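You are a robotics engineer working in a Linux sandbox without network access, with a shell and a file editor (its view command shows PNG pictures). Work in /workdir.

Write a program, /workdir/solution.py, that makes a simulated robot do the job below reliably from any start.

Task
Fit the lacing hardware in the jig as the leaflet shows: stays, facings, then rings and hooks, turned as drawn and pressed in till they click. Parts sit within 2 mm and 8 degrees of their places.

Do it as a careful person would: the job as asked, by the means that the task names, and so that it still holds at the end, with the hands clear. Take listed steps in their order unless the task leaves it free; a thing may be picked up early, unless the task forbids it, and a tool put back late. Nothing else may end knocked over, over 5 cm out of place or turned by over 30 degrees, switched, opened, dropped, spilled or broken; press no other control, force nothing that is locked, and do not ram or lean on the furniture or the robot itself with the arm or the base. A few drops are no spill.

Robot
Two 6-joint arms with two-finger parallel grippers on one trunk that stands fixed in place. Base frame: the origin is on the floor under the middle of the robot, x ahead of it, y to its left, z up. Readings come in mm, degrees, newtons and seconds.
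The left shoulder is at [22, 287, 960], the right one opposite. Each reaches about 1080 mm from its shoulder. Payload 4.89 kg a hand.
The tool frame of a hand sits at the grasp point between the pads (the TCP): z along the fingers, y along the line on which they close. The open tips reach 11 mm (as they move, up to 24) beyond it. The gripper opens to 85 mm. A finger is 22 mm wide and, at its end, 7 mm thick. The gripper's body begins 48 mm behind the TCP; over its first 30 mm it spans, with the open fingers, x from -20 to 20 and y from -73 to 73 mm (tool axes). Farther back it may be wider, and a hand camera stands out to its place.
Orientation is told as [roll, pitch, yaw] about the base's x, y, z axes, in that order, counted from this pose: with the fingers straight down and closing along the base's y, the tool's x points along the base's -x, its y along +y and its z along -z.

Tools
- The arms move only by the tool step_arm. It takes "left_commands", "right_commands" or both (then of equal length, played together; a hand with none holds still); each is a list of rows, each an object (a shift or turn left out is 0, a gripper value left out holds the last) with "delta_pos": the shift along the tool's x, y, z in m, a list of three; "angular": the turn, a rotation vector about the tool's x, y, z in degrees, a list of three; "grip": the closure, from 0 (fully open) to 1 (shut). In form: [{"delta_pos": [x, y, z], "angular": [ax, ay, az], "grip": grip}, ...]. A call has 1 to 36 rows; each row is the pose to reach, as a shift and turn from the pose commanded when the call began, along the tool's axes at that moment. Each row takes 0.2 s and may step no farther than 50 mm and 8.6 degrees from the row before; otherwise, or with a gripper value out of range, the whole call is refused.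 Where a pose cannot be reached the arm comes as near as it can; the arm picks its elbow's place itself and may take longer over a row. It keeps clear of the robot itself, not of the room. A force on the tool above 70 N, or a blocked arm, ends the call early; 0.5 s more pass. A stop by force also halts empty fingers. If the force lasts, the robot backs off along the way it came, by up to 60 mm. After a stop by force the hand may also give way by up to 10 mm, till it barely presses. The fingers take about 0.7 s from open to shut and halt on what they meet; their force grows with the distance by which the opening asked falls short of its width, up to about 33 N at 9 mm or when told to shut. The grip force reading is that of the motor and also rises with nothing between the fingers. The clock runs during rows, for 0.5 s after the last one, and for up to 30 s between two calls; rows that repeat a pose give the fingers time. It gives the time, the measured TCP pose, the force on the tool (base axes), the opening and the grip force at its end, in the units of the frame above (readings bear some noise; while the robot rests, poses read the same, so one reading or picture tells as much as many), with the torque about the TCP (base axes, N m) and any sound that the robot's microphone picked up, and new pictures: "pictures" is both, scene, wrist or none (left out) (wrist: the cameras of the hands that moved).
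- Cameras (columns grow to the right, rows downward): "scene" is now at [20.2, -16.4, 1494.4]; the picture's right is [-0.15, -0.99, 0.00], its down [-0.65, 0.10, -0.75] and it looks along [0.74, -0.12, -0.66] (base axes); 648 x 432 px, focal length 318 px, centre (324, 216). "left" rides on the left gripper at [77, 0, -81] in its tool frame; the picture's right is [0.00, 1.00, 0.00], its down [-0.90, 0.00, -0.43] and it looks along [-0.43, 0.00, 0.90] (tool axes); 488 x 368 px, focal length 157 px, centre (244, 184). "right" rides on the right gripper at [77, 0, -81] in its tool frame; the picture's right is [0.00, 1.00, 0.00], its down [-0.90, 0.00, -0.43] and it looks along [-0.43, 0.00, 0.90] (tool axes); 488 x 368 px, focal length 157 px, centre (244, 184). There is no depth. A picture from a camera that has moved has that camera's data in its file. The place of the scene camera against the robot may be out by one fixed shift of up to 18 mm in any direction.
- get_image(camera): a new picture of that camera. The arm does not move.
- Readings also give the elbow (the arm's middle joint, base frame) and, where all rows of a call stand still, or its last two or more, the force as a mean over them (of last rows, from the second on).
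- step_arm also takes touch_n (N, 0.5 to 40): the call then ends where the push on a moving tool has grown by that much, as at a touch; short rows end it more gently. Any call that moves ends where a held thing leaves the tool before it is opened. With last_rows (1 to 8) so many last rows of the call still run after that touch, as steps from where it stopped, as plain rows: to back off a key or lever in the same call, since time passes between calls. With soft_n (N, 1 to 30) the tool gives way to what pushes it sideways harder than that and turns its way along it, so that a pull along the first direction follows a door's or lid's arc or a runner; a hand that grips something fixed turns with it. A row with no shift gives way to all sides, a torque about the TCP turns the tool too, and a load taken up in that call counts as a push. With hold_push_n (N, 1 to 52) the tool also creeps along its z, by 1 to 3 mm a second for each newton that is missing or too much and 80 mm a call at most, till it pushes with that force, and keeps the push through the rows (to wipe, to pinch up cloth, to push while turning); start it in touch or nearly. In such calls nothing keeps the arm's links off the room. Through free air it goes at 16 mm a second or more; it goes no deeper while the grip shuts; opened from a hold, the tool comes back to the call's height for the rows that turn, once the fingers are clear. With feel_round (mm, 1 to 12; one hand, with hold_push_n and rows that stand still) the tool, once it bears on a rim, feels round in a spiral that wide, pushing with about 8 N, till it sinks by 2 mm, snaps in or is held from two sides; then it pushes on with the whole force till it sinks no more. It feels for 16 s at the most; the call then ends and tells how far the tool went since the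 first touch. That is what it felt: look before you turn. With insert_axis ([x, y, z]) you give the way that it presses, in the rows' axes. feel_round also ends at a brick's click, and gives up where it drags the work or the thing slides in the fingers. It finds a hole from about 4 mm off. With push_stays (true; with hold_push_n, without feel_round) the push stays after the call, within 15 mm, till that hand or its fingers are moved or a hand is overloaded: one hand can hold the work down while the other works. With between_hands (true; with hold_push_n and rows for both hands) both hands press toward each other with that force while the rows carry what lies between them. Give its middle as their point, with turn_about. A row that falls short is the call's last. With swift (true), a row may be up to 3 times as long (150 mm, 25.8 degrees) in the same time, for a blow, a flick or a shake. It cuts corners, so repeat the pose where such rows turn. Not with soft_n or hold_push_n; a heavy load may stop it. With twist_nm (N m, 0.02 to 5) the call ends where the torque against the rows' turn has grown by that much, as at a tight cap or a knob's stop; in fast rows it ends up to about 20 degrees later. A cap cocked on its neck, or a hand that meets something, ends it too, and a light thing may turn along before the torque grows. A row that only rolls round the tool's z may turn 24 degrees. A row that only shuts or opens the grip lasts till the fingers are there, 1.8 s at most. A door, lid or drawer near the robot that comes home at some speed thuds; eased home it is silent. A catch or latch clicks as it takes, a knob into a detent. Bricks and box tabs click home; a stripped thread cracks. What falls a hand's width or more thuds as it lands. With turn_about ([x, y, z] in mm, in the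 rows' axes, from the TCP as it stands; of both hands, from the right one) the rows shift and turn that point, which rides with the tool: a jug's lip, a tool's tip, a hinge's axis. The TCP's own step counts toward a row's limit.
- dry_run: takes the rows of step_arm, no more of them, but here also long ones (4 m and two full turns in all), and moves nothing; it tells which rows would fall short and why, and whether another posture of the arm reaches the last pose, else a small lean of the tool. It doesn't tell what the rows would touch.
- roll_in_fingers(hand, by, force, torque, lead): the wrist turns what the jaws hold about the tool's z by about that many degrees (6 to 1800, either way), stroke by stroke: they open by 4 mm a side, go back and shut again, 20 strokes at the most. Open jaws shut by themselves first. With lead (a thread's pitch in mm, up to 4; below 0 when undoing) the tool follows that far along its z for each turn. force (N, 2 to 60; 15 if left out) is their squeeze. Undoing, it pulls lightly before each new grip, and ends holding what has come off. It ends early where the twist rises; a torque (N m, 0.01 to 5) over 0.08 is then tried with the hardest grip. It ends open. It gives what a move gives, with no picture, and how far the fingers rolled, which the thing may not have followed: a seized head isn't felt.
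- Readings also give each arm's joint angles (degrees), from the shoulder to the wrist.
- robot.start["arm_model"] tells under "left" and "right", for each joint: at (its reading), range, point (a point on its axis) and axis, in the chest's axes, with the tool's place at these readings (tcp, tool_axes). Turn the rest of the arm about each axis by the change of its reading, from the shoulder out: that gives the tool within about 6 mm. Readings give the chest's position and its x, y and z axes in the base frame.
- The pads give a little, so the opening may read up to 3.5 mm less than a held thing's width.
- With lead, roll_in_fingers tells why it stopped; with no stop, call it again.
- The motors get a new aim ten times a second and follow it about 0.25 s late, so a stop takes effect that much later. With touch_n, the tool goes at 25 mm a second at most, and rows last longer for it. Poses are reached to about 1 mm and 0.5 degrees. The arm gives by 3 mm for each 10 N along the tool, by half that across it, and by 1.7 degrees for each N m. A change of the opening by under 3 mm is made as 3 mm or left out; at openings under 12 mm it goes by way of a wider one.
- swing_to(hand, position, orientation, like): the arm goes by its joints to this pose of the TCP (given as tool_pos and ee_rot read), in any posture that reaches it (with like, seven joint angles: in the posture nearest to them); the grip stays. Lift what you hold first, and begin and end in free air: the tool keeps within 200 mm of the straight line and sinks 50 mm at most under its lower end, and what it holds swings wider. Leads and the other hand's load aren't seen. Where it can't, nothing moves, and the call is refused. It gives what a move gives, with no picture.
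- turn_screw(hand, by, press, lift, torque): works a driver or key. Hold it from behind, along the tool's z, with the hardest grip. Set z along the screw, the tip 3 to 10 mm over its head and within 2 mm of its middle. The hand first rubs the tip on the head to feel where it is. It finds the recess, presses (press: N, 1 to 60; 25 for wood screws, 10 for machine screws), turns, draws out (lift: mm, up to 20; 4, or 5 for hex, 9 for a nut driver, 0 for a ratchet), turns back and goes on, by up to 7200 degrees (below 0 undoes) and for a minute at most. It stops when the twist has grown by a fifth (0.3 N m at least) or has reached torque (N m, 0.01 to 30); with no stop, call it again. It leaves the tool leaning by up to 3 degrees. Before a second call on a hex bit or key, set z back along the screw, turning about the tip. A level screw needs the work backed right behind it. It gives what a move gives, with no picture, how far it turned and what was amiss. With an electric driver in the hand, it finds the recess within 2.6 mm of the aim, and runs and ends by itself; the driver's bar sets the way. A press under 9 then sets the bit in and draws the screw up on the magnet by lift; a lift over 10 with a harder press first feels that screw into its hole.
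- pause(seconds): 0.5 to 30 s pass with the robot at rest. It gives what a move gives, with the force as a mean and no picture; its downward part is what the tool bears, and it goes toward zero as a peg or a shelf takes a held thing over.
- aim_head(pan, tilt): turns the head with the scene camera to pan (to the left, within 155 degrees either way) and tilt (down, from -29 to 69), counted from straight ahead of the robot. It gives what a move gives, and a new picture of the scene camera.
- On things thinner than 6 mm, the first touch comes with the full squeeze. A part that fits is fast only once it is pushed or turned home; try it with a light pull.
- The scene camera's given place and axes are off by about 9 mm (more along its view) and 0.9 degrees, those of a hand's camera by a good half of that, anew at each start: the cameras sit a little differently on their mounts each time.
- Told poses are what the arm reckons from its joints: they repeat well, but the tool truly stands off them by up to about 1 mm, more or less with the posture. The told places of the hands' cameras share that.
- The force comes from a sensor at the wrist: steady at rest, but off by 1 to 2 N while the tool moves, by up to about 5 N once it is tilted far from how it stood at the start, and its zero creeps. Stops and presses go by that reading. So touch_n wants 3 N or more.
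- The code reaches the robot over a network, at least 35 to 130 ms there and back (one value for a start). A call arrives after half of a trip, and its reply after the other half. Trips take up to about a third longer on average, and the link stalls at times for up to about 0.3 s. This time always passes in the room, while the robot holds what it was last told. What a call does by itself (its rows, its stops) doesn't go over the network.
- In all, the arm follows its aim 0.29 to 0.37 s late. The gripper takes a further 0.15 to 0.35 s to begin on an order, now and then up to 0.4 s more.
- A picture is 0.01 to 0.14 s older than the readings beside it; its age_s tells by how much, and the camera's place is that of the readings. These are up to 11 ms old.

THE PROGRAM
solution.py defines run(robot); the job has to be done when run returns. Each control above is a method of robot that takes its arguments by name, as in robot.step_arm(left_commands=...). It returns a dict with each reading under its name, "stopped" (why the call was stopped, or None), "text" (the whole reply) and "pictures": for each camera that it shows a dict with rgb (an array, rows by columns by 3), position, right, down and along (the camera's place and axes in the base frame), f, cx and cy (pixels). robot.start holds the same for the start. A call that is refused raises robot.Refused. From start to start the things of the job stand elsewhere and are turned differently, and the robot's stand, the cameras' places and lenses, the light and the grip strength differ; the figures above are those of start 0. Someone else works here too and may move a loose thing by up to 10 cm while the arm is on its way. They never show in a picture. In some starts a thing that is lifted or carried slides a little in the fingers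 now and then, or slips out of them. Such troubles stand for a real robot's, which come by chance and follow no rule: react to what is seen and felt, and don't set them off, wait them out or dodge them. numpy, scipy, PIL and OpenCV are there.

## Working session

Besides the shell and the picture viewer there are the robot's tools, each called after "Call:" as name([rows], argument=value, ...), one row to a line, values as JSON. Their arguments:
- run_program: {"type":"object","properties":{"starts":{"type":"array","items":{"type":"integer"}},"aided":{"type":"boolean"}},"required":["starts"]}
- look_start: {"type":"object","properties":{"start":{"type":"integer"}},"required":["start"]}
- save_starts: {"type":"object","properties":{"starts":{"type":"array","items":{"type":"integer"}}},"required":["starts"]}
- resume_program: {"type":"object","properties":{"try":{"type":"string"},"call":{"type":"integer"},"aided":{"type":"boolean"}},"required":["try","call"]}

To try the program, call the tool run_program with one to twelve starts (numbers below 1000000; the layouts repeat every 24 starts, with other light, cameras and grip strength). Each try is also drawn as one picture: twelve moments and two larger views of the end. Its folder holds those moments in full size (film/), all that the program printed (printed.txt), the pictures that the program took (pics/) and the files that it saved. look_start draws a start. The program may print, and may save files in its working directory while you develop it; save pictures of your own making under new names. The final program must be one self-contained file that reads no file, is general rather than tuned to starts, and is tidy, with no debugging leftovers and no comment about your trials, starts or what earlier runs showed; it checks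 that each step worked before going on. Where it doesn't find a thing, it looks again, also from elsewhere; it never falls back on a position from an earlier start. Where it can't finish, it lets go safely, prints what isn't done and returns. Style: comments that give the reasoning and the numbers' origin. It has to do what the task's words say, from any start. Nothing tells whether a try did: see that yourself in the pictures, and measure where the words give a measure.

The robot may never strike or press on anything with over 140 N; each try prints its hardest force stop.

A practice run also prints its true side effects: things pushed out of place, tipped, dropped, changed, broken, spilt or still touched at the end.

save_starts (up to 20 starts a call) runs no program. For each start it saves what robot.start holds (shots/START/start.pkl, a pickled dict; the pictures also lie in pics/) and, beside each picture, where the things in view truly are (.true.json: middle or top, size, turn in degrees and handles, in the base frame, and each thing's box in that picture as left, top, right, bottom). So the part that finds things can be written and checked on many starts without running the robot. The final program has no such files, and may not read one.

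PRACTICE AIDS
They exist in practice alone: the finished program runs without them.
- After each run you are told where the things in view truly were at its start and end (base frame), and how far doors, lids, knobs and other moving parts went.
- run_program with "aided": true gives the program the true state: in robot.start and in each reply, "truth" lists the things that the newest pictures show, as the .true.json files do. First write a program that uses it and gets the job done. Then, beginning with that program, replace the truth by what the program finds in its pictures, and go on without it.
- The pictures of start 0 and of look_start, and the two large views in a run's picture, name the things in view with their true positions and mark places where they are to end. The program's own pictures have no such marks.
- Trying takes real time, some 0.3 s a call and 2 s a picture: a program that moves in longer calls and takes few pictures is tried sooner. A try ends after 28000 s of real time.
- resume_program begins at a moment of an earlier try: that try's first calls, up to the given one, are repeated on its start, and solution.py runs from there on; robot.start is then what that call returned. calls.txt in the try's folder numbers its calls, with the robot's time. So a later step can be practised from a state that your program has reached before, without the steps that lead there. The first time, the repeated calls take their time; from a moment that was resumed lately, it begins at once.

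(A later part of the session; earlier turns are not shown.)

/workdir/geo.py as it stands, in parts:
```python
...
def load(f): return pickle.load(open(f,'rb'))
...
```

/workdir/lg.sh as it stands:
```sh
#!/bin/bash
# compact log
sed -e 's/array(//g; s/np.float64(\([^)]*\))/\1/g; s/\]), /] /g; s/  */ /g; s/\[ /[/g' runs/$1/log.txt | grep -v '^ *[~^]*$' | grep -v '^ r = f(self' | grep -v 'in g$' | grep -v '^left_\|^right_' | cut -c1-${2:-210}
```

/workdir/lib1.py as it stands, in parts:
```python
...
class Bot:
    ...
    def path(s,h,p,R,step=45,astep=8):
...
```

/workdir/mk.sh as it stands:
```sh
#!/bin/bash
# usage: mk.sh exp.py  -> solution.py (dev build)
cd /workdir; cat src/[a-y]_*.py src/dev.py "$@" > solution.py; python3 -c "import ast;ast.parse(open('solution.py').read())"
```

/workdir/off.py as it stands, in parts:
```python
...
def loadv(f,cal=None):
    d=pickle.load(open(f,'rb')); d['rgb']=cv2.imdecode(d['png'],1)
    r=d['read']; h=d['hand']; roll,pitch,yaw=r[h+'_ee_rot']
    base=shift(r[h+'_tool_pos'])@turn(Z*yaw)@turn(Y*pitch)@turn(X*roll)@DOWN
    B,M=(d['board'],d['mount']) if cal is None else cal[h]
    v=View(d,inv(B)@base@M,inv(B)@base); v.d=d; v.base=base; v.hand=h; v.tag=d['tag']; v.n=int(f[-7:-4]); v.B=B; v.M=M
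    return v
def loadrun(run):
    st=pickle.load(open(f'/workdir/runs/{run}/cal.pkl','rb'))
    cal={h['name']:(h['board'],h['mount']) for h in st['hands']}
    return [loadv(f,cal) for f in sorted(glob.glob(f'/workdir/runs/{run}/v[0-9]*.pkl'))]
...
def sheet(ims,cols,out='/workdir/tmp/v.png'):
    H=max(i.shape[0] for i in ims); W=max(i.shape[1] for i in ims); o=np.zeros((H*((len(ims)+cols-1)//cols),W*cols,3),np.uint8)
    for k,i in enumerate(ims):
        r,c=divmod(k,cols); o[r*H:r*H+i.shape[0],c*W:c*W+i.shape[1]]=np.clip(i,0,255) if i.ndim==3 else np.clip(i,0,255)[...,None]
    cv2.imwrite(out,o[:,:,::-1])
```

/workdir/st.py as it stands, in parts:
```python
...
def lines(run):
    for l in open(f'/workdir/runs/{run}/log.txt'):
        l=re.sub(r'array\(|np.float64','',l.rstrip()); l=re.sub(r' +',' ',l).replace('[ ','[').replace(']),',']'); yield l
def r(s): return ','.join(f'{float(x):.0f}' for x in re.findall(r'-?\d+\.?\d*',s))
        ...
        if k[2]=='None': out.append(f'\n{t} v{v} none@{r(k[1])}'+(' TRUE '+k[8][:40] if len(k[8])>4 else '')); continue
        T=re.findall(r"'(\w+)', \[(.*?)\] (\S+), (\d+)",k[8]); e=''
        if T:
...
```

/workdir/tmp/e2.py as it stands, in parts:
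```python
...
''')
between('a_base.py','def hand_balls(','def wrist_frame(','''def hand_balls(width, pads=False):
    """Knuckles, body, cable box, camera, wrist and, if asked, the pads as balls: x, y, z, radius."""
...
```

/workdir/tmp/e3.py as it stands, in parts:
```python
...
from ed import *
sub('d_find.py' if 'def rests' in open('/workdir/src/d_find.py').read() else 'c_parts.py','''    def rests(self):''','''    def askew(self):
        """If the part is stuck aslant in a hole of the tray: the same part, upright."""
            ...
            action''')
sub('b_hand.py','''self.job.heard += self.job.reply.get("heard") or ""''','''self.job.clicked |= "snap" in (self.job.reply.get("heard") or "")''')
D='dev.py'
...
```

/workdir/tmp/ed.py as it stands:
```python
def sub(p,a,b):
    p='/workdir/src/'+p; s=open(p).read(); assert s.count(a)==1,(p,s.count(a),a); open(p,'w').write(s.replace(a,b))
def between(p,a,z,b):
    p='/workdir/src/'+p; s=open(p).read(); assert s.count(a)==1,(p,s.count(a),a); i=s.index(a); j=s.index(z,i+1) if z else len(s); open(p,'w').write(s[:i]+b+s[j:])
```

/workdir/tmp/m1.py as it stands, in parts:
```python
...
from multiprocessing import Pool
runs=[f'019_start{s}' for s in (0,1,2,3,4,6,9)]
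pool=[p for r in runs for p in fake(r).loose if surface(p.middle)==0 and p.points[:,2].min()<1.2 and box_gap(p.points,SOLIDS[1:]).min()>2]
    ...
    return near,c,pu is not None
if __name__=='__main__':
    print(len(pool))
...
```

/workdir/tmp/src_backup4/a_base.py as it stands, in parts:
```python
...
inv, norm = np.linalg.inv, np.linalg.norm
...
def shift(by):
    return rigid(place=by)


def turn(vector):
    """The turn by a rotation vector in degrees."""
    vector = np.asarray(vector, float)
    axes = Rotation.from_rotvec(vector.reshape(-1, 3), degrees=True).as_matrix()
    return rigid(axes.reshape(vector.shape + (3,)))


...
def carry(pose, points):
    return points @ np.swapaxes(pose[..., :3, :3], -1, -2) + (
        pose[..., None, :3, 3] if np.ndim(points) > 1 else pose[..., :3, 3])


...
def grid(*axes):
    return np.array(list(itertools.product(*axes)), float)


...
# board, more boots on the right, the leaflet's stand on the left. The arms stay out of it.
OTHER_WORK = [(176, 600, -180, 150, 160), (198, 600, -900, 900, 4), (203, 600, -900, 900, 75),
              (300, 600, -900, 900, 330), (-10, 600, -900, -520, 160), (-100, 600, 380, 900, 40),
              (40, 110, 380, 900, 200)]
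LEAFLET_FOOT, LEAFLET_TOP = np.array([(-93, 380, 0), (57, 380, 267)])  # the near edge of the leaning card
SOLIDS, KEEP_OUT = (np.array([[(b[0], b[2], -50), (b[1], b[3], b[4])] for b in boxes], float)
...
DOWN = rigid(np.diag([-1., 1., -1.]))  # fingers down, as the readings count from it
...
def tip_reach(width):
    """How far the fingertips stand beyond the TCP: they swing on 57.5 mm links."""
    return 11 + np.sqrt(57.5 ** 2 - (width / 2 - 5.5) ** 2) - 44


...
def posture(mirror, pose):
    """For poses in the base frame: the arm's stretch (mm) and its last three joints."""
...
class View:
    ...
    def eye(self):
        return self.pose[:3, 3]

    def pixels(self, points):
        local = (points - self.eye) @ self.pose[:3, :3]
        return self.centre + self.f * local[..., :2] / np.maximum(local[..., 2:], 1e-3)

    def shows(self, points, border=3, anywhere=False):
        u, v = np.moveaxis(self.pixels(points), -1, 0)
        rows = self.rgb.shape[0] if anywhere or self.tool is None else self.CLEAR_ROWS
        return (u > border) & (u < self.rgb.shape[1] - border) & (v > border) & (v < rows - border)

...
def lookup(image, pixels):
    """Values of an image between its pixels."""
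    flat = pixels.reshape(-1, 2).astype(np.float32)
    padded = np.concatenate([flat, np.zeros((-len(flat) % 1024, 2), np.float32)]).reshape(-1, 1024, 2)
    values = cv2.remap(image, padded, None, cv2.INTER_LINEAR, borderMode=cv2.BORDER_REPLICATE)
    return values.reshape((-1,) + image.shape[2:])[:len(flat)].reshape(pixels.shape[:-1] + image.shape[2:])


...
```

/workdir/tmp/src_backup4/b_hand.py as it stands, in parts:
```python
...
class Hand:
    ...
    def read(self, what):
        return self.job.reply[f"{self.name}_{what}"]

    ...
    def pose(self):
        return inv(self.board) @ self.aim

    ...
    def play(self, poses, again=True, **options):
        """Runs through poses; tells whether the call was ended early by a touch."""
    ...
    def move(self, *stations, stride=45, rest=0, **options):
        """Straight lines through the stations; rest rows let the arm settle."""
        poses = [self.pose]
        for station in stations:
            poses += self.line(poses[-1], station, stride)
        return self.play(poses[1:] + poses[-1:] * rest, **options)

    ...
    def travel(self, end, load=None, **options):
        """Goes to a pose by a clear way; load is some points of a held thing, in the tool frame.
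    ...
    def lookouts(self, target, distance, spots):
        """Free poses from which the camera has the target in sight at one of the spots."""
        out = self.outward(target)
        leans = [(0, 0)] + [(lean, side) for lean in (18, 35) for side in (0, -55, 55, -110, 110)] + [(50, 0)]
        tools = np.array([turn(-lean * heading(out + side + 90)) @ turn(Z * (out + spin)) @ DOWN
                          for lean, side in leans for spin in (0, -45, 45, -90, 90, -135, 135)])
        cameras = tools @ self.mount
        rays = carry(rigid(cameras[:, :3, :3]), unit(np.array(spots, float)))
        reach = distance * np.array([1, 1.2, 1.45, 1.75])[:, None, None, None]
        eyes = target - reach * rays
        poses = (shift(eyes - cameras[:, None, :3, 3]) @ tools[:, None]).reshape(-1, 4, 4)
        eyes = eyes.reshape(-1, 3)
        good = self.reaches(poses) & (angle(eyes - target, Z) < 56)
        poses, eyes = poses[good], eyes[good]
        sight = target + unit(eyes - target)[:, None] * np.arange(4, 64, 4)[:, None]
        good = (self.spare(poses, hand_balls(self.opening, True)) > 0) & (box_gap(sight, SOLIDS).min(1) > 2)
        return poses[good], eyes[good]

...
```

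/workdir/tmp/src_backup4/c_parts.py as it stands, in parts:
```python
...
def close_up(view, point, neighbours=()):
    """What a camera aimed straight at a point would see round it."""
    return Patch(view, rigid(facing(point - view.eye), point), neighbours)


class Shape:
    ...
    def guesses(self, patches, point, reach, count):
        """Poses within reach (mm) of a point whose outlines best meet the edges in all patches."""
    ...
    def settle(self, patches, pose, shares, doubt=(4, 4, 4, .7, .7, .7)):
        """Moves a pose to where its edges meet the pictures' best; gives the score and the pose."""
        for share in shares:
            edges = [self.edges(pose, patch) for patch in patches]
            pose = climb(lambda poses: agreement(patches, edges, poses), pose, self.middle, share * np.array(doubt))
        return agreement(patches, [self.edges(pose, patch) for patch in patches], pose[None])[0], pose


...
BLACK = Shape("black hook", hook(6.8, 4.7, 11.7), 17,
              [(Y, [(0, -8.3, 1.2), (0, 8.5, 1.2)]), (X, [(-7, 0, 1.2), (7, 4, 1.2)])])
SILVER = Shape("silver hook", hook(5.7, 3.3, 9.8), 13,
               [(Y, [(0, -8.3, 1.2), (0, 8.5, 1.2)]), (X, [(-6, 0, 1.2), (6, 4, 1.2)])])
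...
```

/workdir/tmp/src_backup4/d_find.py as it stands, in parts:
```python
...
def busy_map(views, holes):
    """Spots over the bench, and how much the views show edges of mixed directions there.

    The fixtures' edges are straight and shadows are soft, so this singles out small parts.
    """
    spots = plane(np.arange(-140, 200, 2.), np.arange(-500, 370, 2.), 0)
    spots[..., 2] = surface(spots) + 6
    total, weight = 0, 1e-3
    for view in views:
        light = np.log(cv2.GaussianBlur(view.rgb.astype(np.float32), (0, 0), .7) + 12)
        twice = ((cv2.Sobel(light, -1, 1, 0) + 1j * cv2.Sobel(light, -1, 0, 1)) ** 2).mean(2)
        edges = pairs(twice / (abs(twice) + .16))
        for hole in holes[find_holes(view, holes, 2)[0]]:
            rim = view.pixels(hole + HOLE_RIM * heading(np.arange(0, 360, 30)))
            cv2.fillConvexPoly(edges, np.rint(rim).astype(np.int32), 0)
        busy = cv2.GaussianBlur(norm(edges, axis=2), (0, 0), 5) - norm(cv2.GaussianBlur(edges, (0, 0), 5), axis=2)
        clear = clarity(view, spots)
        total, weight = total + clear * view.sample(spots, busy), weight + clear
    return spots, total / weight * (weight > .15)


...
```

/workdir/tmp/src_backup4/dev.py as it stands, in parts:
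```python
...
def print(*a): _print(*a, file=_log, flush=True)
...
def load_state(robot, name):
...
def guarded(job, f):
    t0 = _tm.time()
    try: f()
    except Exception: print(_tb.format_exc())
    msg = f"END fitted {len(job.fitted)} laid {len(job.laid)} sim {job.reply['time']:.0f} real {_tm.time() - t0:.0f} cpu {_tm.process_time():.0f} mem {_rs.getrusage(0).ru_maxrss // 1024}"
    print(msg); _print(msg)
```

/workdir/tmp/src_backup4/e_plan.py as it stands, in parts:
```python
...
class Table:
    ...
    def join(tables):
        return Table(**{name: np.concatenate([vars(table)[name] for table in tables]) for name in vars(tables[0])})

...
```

```bash
cd /workdir; python3 -c "
import pickle;print(pickle.load(open('runs/019_start3/cal.pkl','rb'))['calls'])"; cat > exp3.py <<'E'
def run(robot):
    job = load_state(robot, '/workdir/runs/019_start3/cal.pkl')
    def work():
        h = job.right
        R = turn(-45 * Y) @ turn(Z * 180) @ DOWN
        def at(x, y, z): return shift((x, y, z)) @ R @ shift(-Z * tip_reach(0))
        h.opening = 0
        h.travel(at(120, -240, 110))
        for y, zs in ((-240, (15, 40)), (-185, (15,)), (-150, (15, 45)), (-110, (15, 45, 70)), (-60, (15, 45, 75, 100)), (-10, (15, 60, 100, 130)), (40, (15, 60, 100, 140, 165)), (90, (15, 60, 100, 140)), (130, (15, 80))):
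            for z in zs:
                h.move(at(150, y, max(z, 50)), at(165, y, z), stride=20)
                hit = h.play([at(x, y, z) for x in range(168, 270, 3)], touch_n=3)
                tip = carry(h.measured, np.array([[11, 0, tip_reach(0)], [-11, 0, tip_reach(0)]]))
                print(y, z, hit, tip.round().ravel(), h.read('force'), h.read('torque'))
                h.move(at(160, y, z + 5), at(150, y, max(z, 50)), stride=20)
    guarded(job, work)
E
./mk.sh exp3.py; sed -n 24,34p runs/019_start3/calls.txt | cut -c1-120
```

```text
18
24 87.5 s step_arm
25 89.9 s step_arm
26 92.2 s step_arm
27 94.8 s step_arm
28 97.1 s step_arm
29 100.0 s step_arm
30 102.4 s step_arm
31 105.5 s step_arm
32 113.5 s step_arm
33 114.6 s step_arm
34 119.3 s step_arm
```

Call:
resume_program(try="019_start3", call=18)

```text
start 3: the program ran to its end; ended at 77 s after 1 calls; force stops 0; side effects: none; picture: runs/020_start3/film.png
truly, at the start (base frame, mm): white backing stay middle [648.0, 171.0, 777.0], turned -90.0 degrees; leather facing middle [599.0, 171.0, 777.0], turned -90.0 degrees; white backing stay middle [716.0, 171.0, 777.0], turned 90.0 degrees; leather facing middle [765.0, 171.0, 777.0], turned 90.0 degrees; brass lace ring middle [550.0, -321.0, 766.0], turned 63.0 degrees; brass lace ring middle [617.0, -307.0, 778.0], turned -90.0 degrees; brass lace ring middle [575.0, -39.0, 768.0], turned -7.0 degrees; brass lace ring middle [765.0, -395.0, 769.0], turned 45.0 degrees; brass lace ring middle [567.0, -126.0, 765.0], turned 64.0 degrees; brass lace ring middle [571.0, -257.0, 765.0], turned -23.0 degrees; silver speed hook middle [674.0, -205.0, 774.0], turned -34.0 degrees; silver speed hook middle [705.0, -403.0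, 766.0], turned 145.0 degrees; silver speed hook middle [624.0, -398.0, 766.0], turned -37.0 degrees; black locking hook middle [700.0, -308.0, 780.0], turned 138.0 degrees; black locking hook middle [745.0, -343.0, 780.0], turned -90.0 degrees; setting jig middle [682.0, -70.0, 778.0], turned -90.0 degrees
truly, at the end (base frame, mm): white backing stay middle [648.0, 171.0, 777.0], turned -90.0 degrees; leather facing middle [599.0, 171.0, 777.0], turned -90.0 degrees; white backing stay middle [716.0, 171.0, 777.0], turned 90.0 degrees; leather facing middle [765.0, 171.0, 777.0], turned 90.0 degrees; brass lace ring middle [797.0, -329.0, 765.0], turned 103.0 degrees; brass lace ring middle [550.0, -321.0, 766.0], turned 63.0 degrees; brass lace ring middle [617.0, -307.0, 778.0], turned -90.0 degrees; brass lace ring middle [575.0, -39.0, 768.0], turned -7.0 degrees; brass lace ring middle [567.0, -126.0, 765.0], turned 64.0 degrees; brass lace ring middle [571.0, -257.0, 765.0], turned -23.0 degrees; brass lace ring middle [793.0, -140.0, 765.0], turned -59.0 degrees; silver speed hook middle [674.0, -205.0, 774.0], turned -34.0 degrees; silver speed hook middle [799.0, -247.0, 766.0], turned 175.0 degrees; silver speed hook middle [797.0, -199.0, 768.0], turned 18.0 degrees; silver speed hook middle [710.0, -208.0, 774.0], turned -178.0 degrees; black locking hook middle [745.0, -343.0, 780.0], turned -90.0 degrees
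truly, parts that move: count key slides from 0 (shut) to 6 (open) mm: -0 at the start, -0 to -0 on the way, -0 at the end
END fitted 0 laid 0 sim 76 real 3 cpu 1 mem 102
```

```bash
cd /workdir; cat runs/020_start3/log.txt | tail -12; cat runs/020_start3/calls.txt | tail -4
```

```text
Traceback (most recent call last):
  File "solution.py", line 1877, in guarded
    try: f()
         ~^^
  File "solution.py", line 1888, in work
    h.travel(at(120, -240, 110))
    ~~~~~~~~^^^^^^^^^^^^^^^^^^^^
  File "solution.py", line 508, in travel
    raise Trouble(f"the {self.name} arm finds no clear way")
<run_path>.Trouble: the right arm finds no clear way

END fitted 0 laid 0 sim 76 real 3 cpu 1 mem 102
16 60.6 s step_arm
17 67.5 s step_arm
18 70.8 s step_arm
19 76.5 s step_arm
```

```bash
cd /workdir; cat > exp3.py <<'E'
def run(robot):
    job = load_state(robot, '/workdir/runs/019_start3/cal.pkl')
    def work():
        h = job.right
        def at(x, y, z, spin=None): return shift((x, y, z)) @ turn(-45 * Y) @ turn(Z * (spin or SP)) @ DOWN @ shift(-Z * tip_reach(0))
        for sp in (150, -150, 135, -135): print(sp, [posture(h.mirror, h.board @ at(200, y, 50, sp))[3].round() for y in (-240, 0, 130)])
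        SP = min((150, -150), key=lambda sp: abs(posture(h.mirror, h.board @ at(200, 0, 50, sp))[3]))
        h.opening = 0
        h.travel(at(120, -240, 110))
        for y, zs in ((-240, (15, 40)), (-150, (15, 45)), (-110, (15, 45, 70)), (-60, (15, 45, 75, 100)), (-10, (15, 60, 100, 130)), (40, (15, 60, 100, 140, 165)), (90, (15, 60, 100, 140)), (130, (15, 80))):
            for z in zs:
                h.move(at(150, y, max(z, 50)), at(165, y, z), stride=20)
                hit = h.play([at(x, y, z) for x in range(168, 270, 3)], touch_n=3)
                tip = carry(h.measured, np.array([[11, 0, tip_reach(0)], [-11, 0, tip_reach(0)]]))
                print(y, z, hit, tip.round().ravel(), h.read('force'), h.read('torque'))
                h.move(at(160, y, z + 5), at(150, y, max(z, 50)), stride=20)
    guarded(job, work)
E
./mk.sh exp3.py
```

```text
(no output)
```

Call:
resume_program(try="019_start3", call=18)

```text
start 3: the program ran to its end; ended at 344 s after 80 calls; force stops 0; side effects: upper was pushed out of place; picture: runs/021_start3/film.png
truly, at the start (base frame, mm): white backing stay middle [648.0, 171.0, 777.0], turned -90.0 degrees; leather facing middle [599.0, 171.0, 777.0], turned -90.0 degrees; white backing stay middle [716.0, 171.0, 777.0], turned 90.0 degrees; leather facing middle [765.0, 171.0, 777.0], turned 90.0 degrees; brass lace ring middle [550.0, -321.0, 766.0], turned 63.0 degrees; brass lace ring middle [617.0, -307.0, 778.0], turned -90.0 degrees; brass lace ring middle [575.0, -39.0, 768.0], turned -7.0 degrees; brass lace ring middle [765.0, -395.0, 769.0], turned 45.0 degrees; brass lace ring middle [567.0, -126.0, 765.0], turned 64.0 degrees; brass lace ring middle [571.0, -257.0, 765.0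], turned -23.0 degrees; silver speed hook middle [674.0, -205.0, 774.0], turned -34.0 degrees; silver speed hook middle [705.0, -403.0, 766.0], turned 145.0 degrees; silver speed hook middle [624.0, -398.0, 766.0], turned -37.0 degrees; black locking hook middle [700.0, -308.0, 780.0], turned 138.0 degrees; black locking hook middle [745.0, -343.0, 780.0], turned -90.0 degrees; setting jig middle [682.0, -70.0, 778.0], turned -90.0 degrees
truly, at the end (base frame, mm): white backing stay middle [648.0, 171.0, 777.0], turned -90.0 degrees; leather facing middle [599.0, 171.0, 777.0], turned -90.0 degrees; white backing stay middle [716.0, 171.0, 777.0], turned 90.0 degrees; leather facing middle [765.0, 171.0, 777.0], turned 90.0 degrees; brass lace ring middle [797.0, -329.0, 765.0], turned 103.0 degrees; brass lace ring middle [550.0, -321.0, 766.0], turned 63.0 degrees; brass lace ring middle [617.0, -307.0, 778.0], turned -90.0 degrees; brass lace ring middle [575.0, -39.0, 768.0], turned -7.0 degrees; brass lace ring middle [567.0, -126.0, 765.0], turned 64.0 degrees; brass lace ring middle [571.0, -257.0, 765.0], turned -23.0 degrees; brass lace ring middle [793.0, -140.0, 765.0], turned -59.0 degrees; silver speed hook middle [674.0, -205.0, 774.0], turned -34.0 degrees; silver speed hook middle [799.0, -247.0, 766.0], turned 175.0 degrees; silver speed hook middle [797.0, -199.0, 768.0], turned 18.0 degrees; silver speed hook middle [710.0, -208.0, 774.0], turned -178.0 degrees; black locking hook middle [745.0, -343.0, 780.0], turned -90.0 degrees
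END fitted 0 laid 0 sim 344 real 218 cpu 1 mem 102
```

```bash
cd /workdir; cat runs/021_start3/log.txt | tail -42
```

```text
150 [np.float64(-151.0), np.float64(-137.0), np.float64(-130.0)]
-150 [np.float64(149.0), np.float64(163.0), np.float64(170.0)]
135 [np.float64(-136.0), np.float64(-122.0), np.float64(-115.0)]
-135 [np.float64(134.0), np.float64(148.0), np.float64(155.0)]
-240 15 True [ 203. -245.   22.  190. -234.    8.] [-0.4, 2.2, 1.3] [-0.25, 0.23, -0.2]
-240 40 True [ 203. -246.   47.  190. -235.   33.] [0.0, 2.1, 0.7] [-0.26, 0.19, -0.21]
-150 15 False [ 274. -155.   22.  260. -144.    9.] [0.4, 2.5, 1.0] [-0.29, 0.18, -0.22]
-150 45 False [ 274. -155.   52.  260. -144.   39.] [0.6, 2.6, 0.1] [-0.28, 0.12, -0.22]
-110 15 True [ 245. -116.   22.  232. -105.    9.] [1.0, 2.3, 0.7] [-0.23, 0.22, -0.2]
-110 45 False [ 273. -115.   52.  260. -104.   39.] [0.2, 2.1, 1.0] [-0.22, 0.15, -0.18]
-110 70 False [ 274. -116.   76.  260. -105.   63.] [0.9, 2.0, 0.3] [-0.2, 0.18, -0.18]
-60 15 True [230. -65.  22. 216. -54.   9.] [1.3, 2.0, 0.3] [-0.2, 0.21, -0.16]
-60 45 True [258. -65.  52. 245. -54.  39.] [1.0, 1.8, 0.1] [-0.19, 0.17, -0.14]
-60 75 True [268. -66.  82. 254. -55.  69.] [1.5, 1.8, 0.9] [-0.18, 0.3, -0.16]
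-60 100 False [274. -65. 106. 260. -54.  93.] [1.2, 1.8, 0.1] [-0.2, 0.19, -0.15]
-10 15 True [237. -15.  22. 223.  -4.   8.] [0.9, 2.5, 0.3] [-0.26, 0.18, -0.22]
-10 60 True [244. -16.  67. 231.  -5.  54.] [1.0, 2.2, 0.0] [-0.23, 0.15, -0.18]
-10 100 True [269. -16. 106. 255.  -5.  93.] [0.9, 2.1, 0.4] [-0.21, 0.19, -0.16]
-10 130 False [274. -16. 137. 261.  -5. 123.] [-0.2, 1.6, 0.4] [-0.24, 0.13, -0.18]
40 15 True [226.  35.  22. 213.  46.   8.] [1.5, 2.4, 0.4] [-0.23, 0.25, -0.22]
40 60 True [243.  34.  67. 230.  45.  54.] [1.9, 1.5, 0.1] [-0.15, 0.25, -0.11]
40 100 True [252.  34. 107. 238.  45.  94.] [1.8, 1.8, 0.6] [-0.18, 0.29, -0.15]
40 140 False [274.  35. 147. 260.  46. 134.] [0.8, 1.6, 1.1] [-0.22, 0.15, -0.18]
40 165 False [274.  34. 172. 260.  45. 158.] [0.4, 2.1, 0.0] [-0.22, 0.08, -0.18]
90 15 True [226.  85.  21. 213.  96.   8.] [1.4, 1.8, 0.1] [-0.17, 0.22, -0.14]
90 60 False [273.  84.  66. 260.  96.  53.] [0.4, 2.2, 0.8] [-0.23, 0.21, -0.17]
90 100 False [273.  84. 106. 260.  95.  93.] [1.1, 2.6, 0.2] [-0.28, 0.18, -0.23]
90 140 False [274.  85. 146. 260.  96. 133.] [1.1, 2.4, 0.7] [-0.25, 0.24, -0.22]
130 15 False [274. 125.  22. 260. 136.   8.] [0.0, 2.7, 0.6] [-0.28, 0.14, -0.22]
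130 80 False [274. 125.  87. 260. 136.  73.] [0.9, 2.4, 0.5] [-0.26, 0.19, -0.21]
END fitted 0 laid 0 sim 344 real 218 cpu 1 mem 102
```

```bash
cd /workdir; cat > tmp/k5.py <<'E'
from off import *
BX=[(188,300,-165,135,70),(198,300,-60,135,175),(195,290,-272,-190,70)]
def draw(v):
    im=cv2.resize(v.rgb,None,fx=1,fy=1).copy()
    for (x0,x1,y0,y1,h),c in zip(BX,((255,0,0),(0,200,0),(0,0,255))):
        C=grid((x0,x1),(y0,y1),(0,h))
        for i in range(8):
            for j in range(i):
                if (C[i]!=C[j]).sum()==1:
                    p=np.linspace(C[i],C[j],60); p=p[(p-v.eye)@v.pose[:3,2]>10]
                    if len(p)>1: cv2.polylines(im,[v.pixels(p).round().astype(np.int32)],False,c,1)
    cv2.putText(im,str(v.eye.round()),(5,350),0,.5,(255,255,0),1)
    return im
V=[v for s in (2,3,4,6) for v in loadrun(f'019_start{s}') if v.shows(np.array([[200,-20,60.],[200,40,120.]]),anywhere=True).all()]
print(len(V))
V.sort(key=lambda v:-v.eye[0]); ch=[]
for v in V:
    if all(norm(v.eye-c.eye)>70 for c in ch): ch.append(v)
sheet([draw(v) for v in ch[:6]],3)
E
PYTHONPATH=$PYTHONPATH:. python3 tmp/k5.py
```

```text
294
```

View /workdir/tmp/v.png

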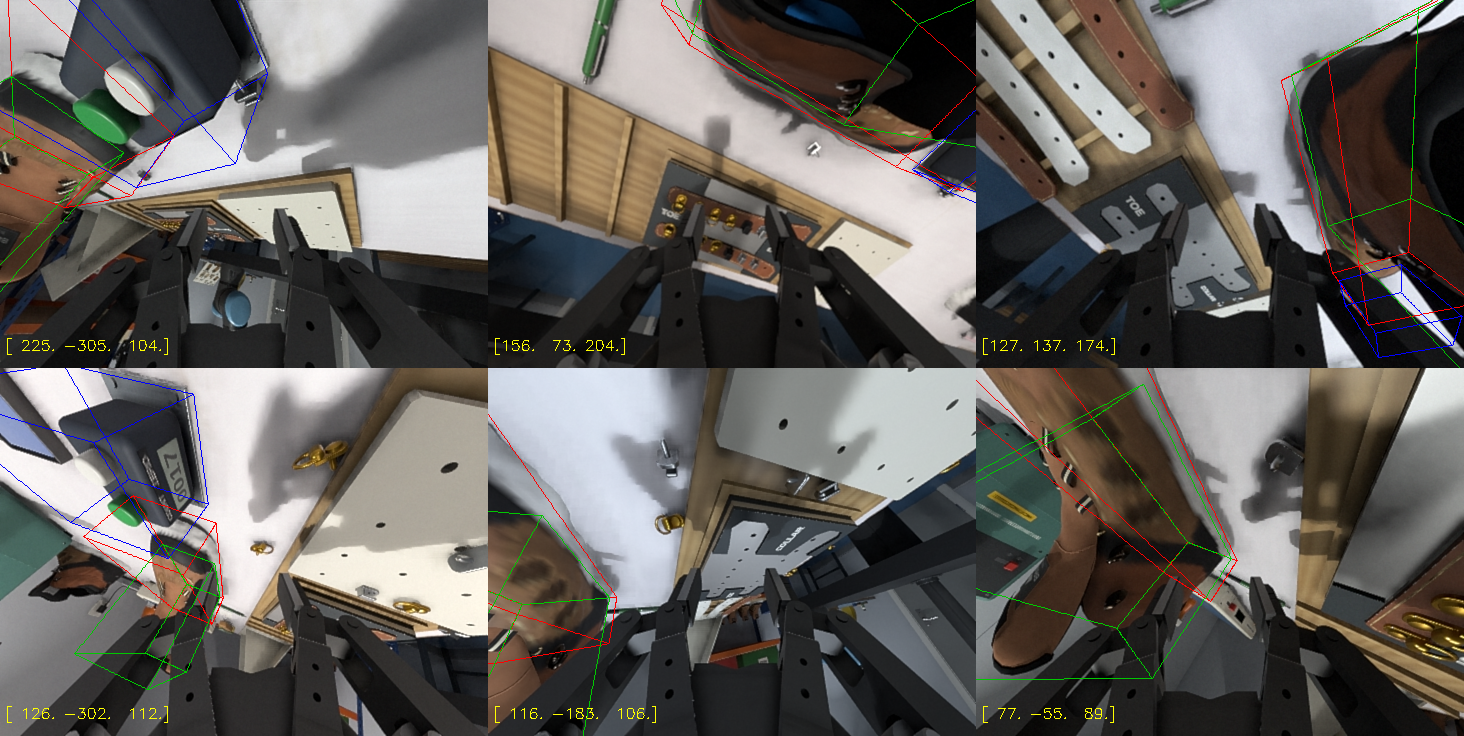

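```bash
cd /workdir; cat > tmp/e1.py <<'E'
import sys; sys.path.insert(0,'/workdir/tmp')
from ed import *
between('a_base.py','OTHER_WORK = [','LEAFLET_FOOT','''OTHER_WORK = [(188, 600, -165, 140, 70), (198, 600, -60, 140, 185), (198, 600, -280, 900, 4),
              (203, 600, -280, 900, 75), (300, 600, -900, 900, 330), (-10, 600, -900, -520, 160),
              (-100, 600, 380, 900, 40), (40, 110, 380, 900, 200)]
''')
sub('b_hand.py','np.array([1, 1.2, 1.45, 1.75])','np.array([1, 1.2, 1.45, 1.75, 2.2])')
sub('d_find.py','np.arange(-140, 200, 2.)','np.arange(-140, 240, 2.)')
E
python3 tmp/e1.py; time OMP_NUM_THREADS=1 OPENBLAS_NUM_THREADS=1 PYTHONPATH=$PYTHONPATH:. python3 tmp/m1.py; ./lg.sh 019_start2 220 | sed -n '/^\[1837/,/^\[2096/p'
```

```text
50
140
   -420   65/  44    94/  66    94/  38    78/ 114 
   -330   65/  60    78/  78    78/  38    78/  64 
   -240   94/  33    94/  37    78/  48    94/  68 
   -150   94/  27    94/  87    94/  47    78/ 117 
   -100   94/  99   114/ 135    94/  47    94/ 115 
   -50   94/  91   114/ 153    94/  75   114/  92 
   0   94/  69   114/ 112   114/ 116   114/  65 
   50   94/ 120   114/ 122    94/  64   114/ 114 
   100   94/ 119   114/ 149    94/ 112    94/ 103 
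   150   94/  53    94/ 108    78/ 111    94/  32 
155
   -420   78/ 107    94/  41    94/  65    94/  38 
   -330   65/  44    94/  45    78/  71    94/ 130 
   -240   94/  27    94/ 131    78/  82    94/  71 
   -150   94/  80   114/ 127    94/ 123   114/ 118 
   -100  114/ 129   114/  48   114/ 109   114/  68 
   -50  114/ infP  114/  61    94/ 114   114/ 106 
   0  114/  52   114/  99   114/  75   114/ 118 
   50   94/ infP  114/ 136   114/ 140   114/  66 
   100  114/  55   114/ 133    94/  81   114/  62 
   150   94/ 112   114/  65    94/ 120    94/  69 
170
   -420   78/  44    94/  38    78/ 118    94/  52 
   -330   78/  31    78/ 129    78/  66    94/  76 
   -240   94/  51   114/ 120    78/ 115   114/  42 
   -150  114/ 105   114/ 101   114/ 118    94/ 102 
   -100  114/  89   114/ 176   114/ 131   114/  64 
   -50  114/ infP  143/ 135   114/ infP  114/ 114 
   0  114/ infP  143/  74   143/ 120   143/ infP
   50  114/ 111   143/ 167   143/ 147   114/ infP
   100  114/ 171   114/ 114   114/ infP  114/ 135 
   150   94/  83   114/ 130    94/ 119   114/ 121 
185
   -420   78/  52    94/  75    78/  53    94/  75 
   -330   78/  58    94/  75    78/  38    94/  69 
   -240   94/ 115   114/  77    78/ 120   114/ 131 
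   -150  114/ infP  114/ inf   114/ infP  114/ inf 
   -100  143/ inf   143/ inf   114/ infP  143/ infP
   -50  143/ inf   143/ inf   143/ infP  143/ inf 
   0  143/ inf   143/ inf   143/ inf   143/ inf 
   50  143/ inf   143/ inf   143/ inf   143/ inf 
   100  143/ inf   143/ inf   114/ inf   114/ inf 
   150  114/ infP  114/ infP  143/ infP  114/ 180 
[1837 v192 c574] inspect [193.7 -255.2 7.3] -> sil [194.8 -255.4 6.2] yaw -14 t110 (2, 20.7) [('sil', [194.8, -255.4, 5.7] -9.0, 108)]
[1837 v192 c574] DO push right pick 40 cost 62
[1862 v194 c581] inspect [194.8 -255.4 6.2] -> sil [194.6 -256.1 5.6] yaw -15 t109 (2, 1.49) [('sil', [194.8, -256.4, 5.7] -6.0, 108)]
[1862 v194 c581] DO push right pick 40 cost 78.4
[1889 v196 c588] inspect [194.6 -256.1 5.6] -> sil [194.4 -256.2 5.7] yaw -10 t108 (2, 1.67) [('sil', [194.8, -256.4, 5.7] -5.0, 109)]
[1889 v196 c588] DO push right pick 40 cost 79.3
[1927 v198 c597] inspect [194.4 -256.2 5.7] -> sil [194.6 -256.2 6. ] yaw -13 t109 (2, 22.39) [('sil', [194.8, -256.4, 5.7] -4.0, 109)]
[1927 v198 c597] DO push right pick 40 cost 87.9
[1954 v200 c604] inspect [194.6 -256.2 6. ] -> sil [194.8 -256.8 5.7] yaw -10 t110 (2, 23.28) [('sil', [194.8, -257.4, 5.7] -3.0, 108)]
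[1954 v200 c604] DO push left pick 40 cost 103.2
[2005 v202 c614] inspect [194.8 -256.8 5.7] -> sil [194.6 -256.6 6. ] yaw -13 t108 (2, 23.02) [('sil', [194.8, -256.4, 5.7] 0.0, 108)]
[2005 v202 c614] DO push left pick 40 cost 105.5
[2059 v204 c624] inspect [194.6 -256.6 6. ] -> sil [194.5 -256.9 6.8] yaw 1 t111 (2, 21.82) [('sil', [194.8, -256.4, 5.7] 1.0, 108)]
[2059 v204 c624] DO shift_part right pick 23 width 16.8 kind 0 cost 173.5 opening 24.8 pitch -5 lean 93.5 sink -5 aimed 0 hole 10
[2074 v204 c629] took 16.6 at [0.2 0.2 -0.2]
[2080 v204 c630] hover sil [18. -237.6 33.8] yaw -2 t93 [('sil', [17.8, -237.6, 33.9] -36.0, 93)]
[2083 v204 c631] let go [12.5 -237.5 48.2] F [-0.3, -2.0, 0.2] w 16.6 
[2096 v207 c636] inspect [18. -237. 24.7] -> sil [16.9 -237.6 25.9] yaw -4 t111 (3, 1.2) [('sil', [16.8, -237.6, 24.9] 0.0, 108)]
real	0m39.569s
user	1m16.267s
sys	0m1.058s
```

```bash
cd /workdir; cat > tmp/n1.py <<'E'
from off import *
import re
from multiprocessing import Pool
def cases(run):
    for l in open(f'runs/{run}/log.txt'):
        l=re.sub(r'array\(|np.float64','',l.rstrip()); l=re.sub(r' +',' ',l).replace('[ ','[').replace(']),',']')
        k=re.match(r'\[\d+ v(\d+) c\d+\] inspect \[(.*?)\] -> (bla|sil) \[(.*?)\] yaw (\S+) t(\d+)( HOLE)? ?\((\d), .*?\) (.*)',l)
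        if k:
            T=re.findall(r"'(\w+)', \[(.*?)\] (\S+), (\d+)",k[9])
            P=np.array(k[4].split(),float)
            if T:
                n=min(T,key=lambda x:np.linalg.norm(np.array(x[1].split(','),float)-P))[0]
                yield run,int(k[1]),int(k[8]),P,n,k[3],bool(k[7]),int(k[6])
def one(c):
    run,v,n,P,true,said,hole,t=c
    V=[loadv(f'runs/{run}/v{i:03d}.pkl') for i in range(v-n+1,v+1)]
    patches=[close_up(x,P) for x in V]; out=[]
    for shape in (SILVER,BLACK):
        fits=[shape.settle(patches,p,[1.5]) for p in shape.guesses(patches,P,10,8)]
        fits=[shape.settle(patches,p,[1,.5]) for _,p in sorted(fits,key=first)[4:]]
        out.append(max(fits,key=first))
    sh,(s,pose)=((SILVER,out[0]) if said=='sil' else (BLACK,out[1]))
    ins=carry(pose,sh.sparse[sh.sparse[:,2]>0]*.8)
    g=[lookup(p.rgb,p.pixels(ins)).mean(1)/np.percentile(p.rgb.mean(2),75) for p in patches]
    return run[-1],v,true,said,hole,t,out[1][0]/out[0][0],np.mean([np.median(x) for x in g]),np.mean([np.percentile(x,85) for x in g])
if __name__=='__main__':
    C=[c for s in (0,1,2,3,4,6,9) for c in cases(f'019_start{s}')]
    with Pool(2) as P: R=P.map(one,C)
    pickle.dump(R,open('tmp/n1.pkl','wb'))
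    for true in ('bla','sil'):
        for hole in (True,False):
            A=np.array([r[6:] for r in R if r[2]==true and r[4]==hole])
            print(true,hole,len(A)); print(np.percentile(A,[0,10,50,90,100],axis=0).T)
    print([r for r in R if r[2]!=r[3]])
E
time OMP_NUM_THREADS=1 OPENBLAS_NUM_THREADS=1 PYTHONPATH=$PYTHONPATH:. python3 tmp/n1.py
```

```text
bla True 10
[[1.21 1.37 1.54 1.64 1.67]
 [0.13 0.15 0.21 0.24 0.25]
 [0.25 0.27 0.29 0.32 0.33]]
bla False 17
[[1.18 1.26 1.54 1.77 1.95]
 [0.09 0.12 0.17 0.25 0.27]
 [0.17 0.2  0.3  0.42 0.59]]
sil True 35
[[0.6  0.65 0.72 0.81 0.84]
 [0.3  0.4  0.53 0.72 0.81]
 [0.45 0.58 0.74 0.9  0.99]]
sil False 101
[[0.58 0.66 0.79 0.98 1.23]
 [0.19 0.36 0.46 0.64 0.89]
 [0.41 0.55 0.73 0.94 1.14]]
[('1', 188, 'sil', 'bla', False, 105, np.float64(1.0049907766468855), np.float32(0.4929867), np.float32(0.8094263)), ('1', 192, 'sil', 'bla', False, 107, np.float64(1.2262400895789918), np.float32(0.4739924), np.float32(0.943033)), ('4', 98, 'sil', 'bla', False, 113, np.float64(0.9775226231934593), np.float32(0.53241587), np.float32(0.9257069))]
real	2m15.998s
user	4m15.355s
sys	0m7.866s
```

```bash
cd /workdir; cat > tmp/n2.py <<'E'
import pickle,numpy as np
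R=pickle.load(open('tmp/n1.pkl','rb'))
for a,b in ((1.1,0),(.85,1),(.8,1),(.75,1.2),(.9,.8)):
    for true in ('bla','sil'):
        for hole in (True,False):
            A=np.array([r[6:] for r in R if r[2]==true and r[4]==hole]); q=A[:,0]/(a+b*A[:,1])
            print((a,b),true,hole,np.round([q.min(),q.max()],2),end=' | ')
    print()
E
python3 tmp/n2.py
```

```text
(1.1, 0) bla True [1.1  1.52] | (1.1, 0) bla False [1.07 1.78] | (1.1, 0) sil True [0.54 0.76] | (1.1, 0) sil False [0.52 1.11] | 
(0.85, 1) bla True [1.14 1.61] | (0.85, 1) bla False [1.11 1.78] | (0.85, 1) sil True [0.4  0.64] | (0.85, 1) sil False [0.41 0.93] | 
(0.8, 1) bla True [1.19 1.69] | (0.8, 1) bla False [1.17 1.88] | (0.8, 1) sil True [0.42 0.67] | (0.8, 1) sil False [0.43 0.96] | 
(0.75, 1.2) bla True [1.2  1.74] | (0.75, 1.2) bla False [1.18 1.94] | (0.75, 1.2) sil True [0.39 0.65] | (0.75, 1.2) sil False [0.41 0.93] | 
(0.9, 0.8) bla True [1.13 1.57] | (0.9, 0.8) bla False [1.1  1.75] | (0.9, 0.8) sil True [0.43 0.66] | (0.9, 0.8) sil False [0.43 0.96] | 
```

```bash
cd /workdir; for s in 0 1 2 3 4 6 9; do ./lg.sh 019_start$s 250 | grep ' FIT True' | python3 -c "
import sys,re
o=[]
for l in sys.stdin:
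    m=re.match(r'.*FIT True \[(.*?)\] (.*)',l); import numpy as np
    P=np.array(m[1].split(),float); T=re.findall(r\"'(\w+)', \[(.*?)\] (\S+), (\d+)\",m[2])
    if not T: o.append('?'); continue
    n,p,y,t=min(T,key=lambda x:np.linalg.norm(np.array(x[1].split(','),float)-P)); o.append(f'{abs(float(y))-90:.0f}/{t}')
print(' '.join(o))"; done
```

```text
1/0 -2/0 2/0 0/0 0/0 0/0 0/0 -1/0 0/0 ? -1/0 -1/0 1/0 ? 0/0 0/0
-1/0 1/0 1/0 -1/0 0/0 0/0 0/0 0/0 -2/0 ? -1/0 0/0 1/0 -1/0 1/0 ?
0/0 1/0 0/0 1/0 0/0 -2/0 2/0 -1/0 ? 0/0 0/0 1/0 1/0 0/0 ?
0/0 -1/0 1/0 -1/0 0/0 1/0 1/0 0/0 0/0 0/0 1/0 -1/0 0/0 0/0 1/0 ?
-1/0 -1/0 1/0 0/1 1/0 1/1 -2/0 -1/1 0/0 ? 0/0 2/0 ? 0/0 -1/0 -2/0
-1/0 -1/0 1/0 1/0 0/0 0/0 0/0 -1/0 0/0 0/0 -2/0 0/0 0/0 0/0 ? 0/0
0/0 1/0 1/0 0/0 0/0 0/0 0/0 -1/0 1/0 0/0 0/0 0/0 0/0 1/0 1/0 0/0
```

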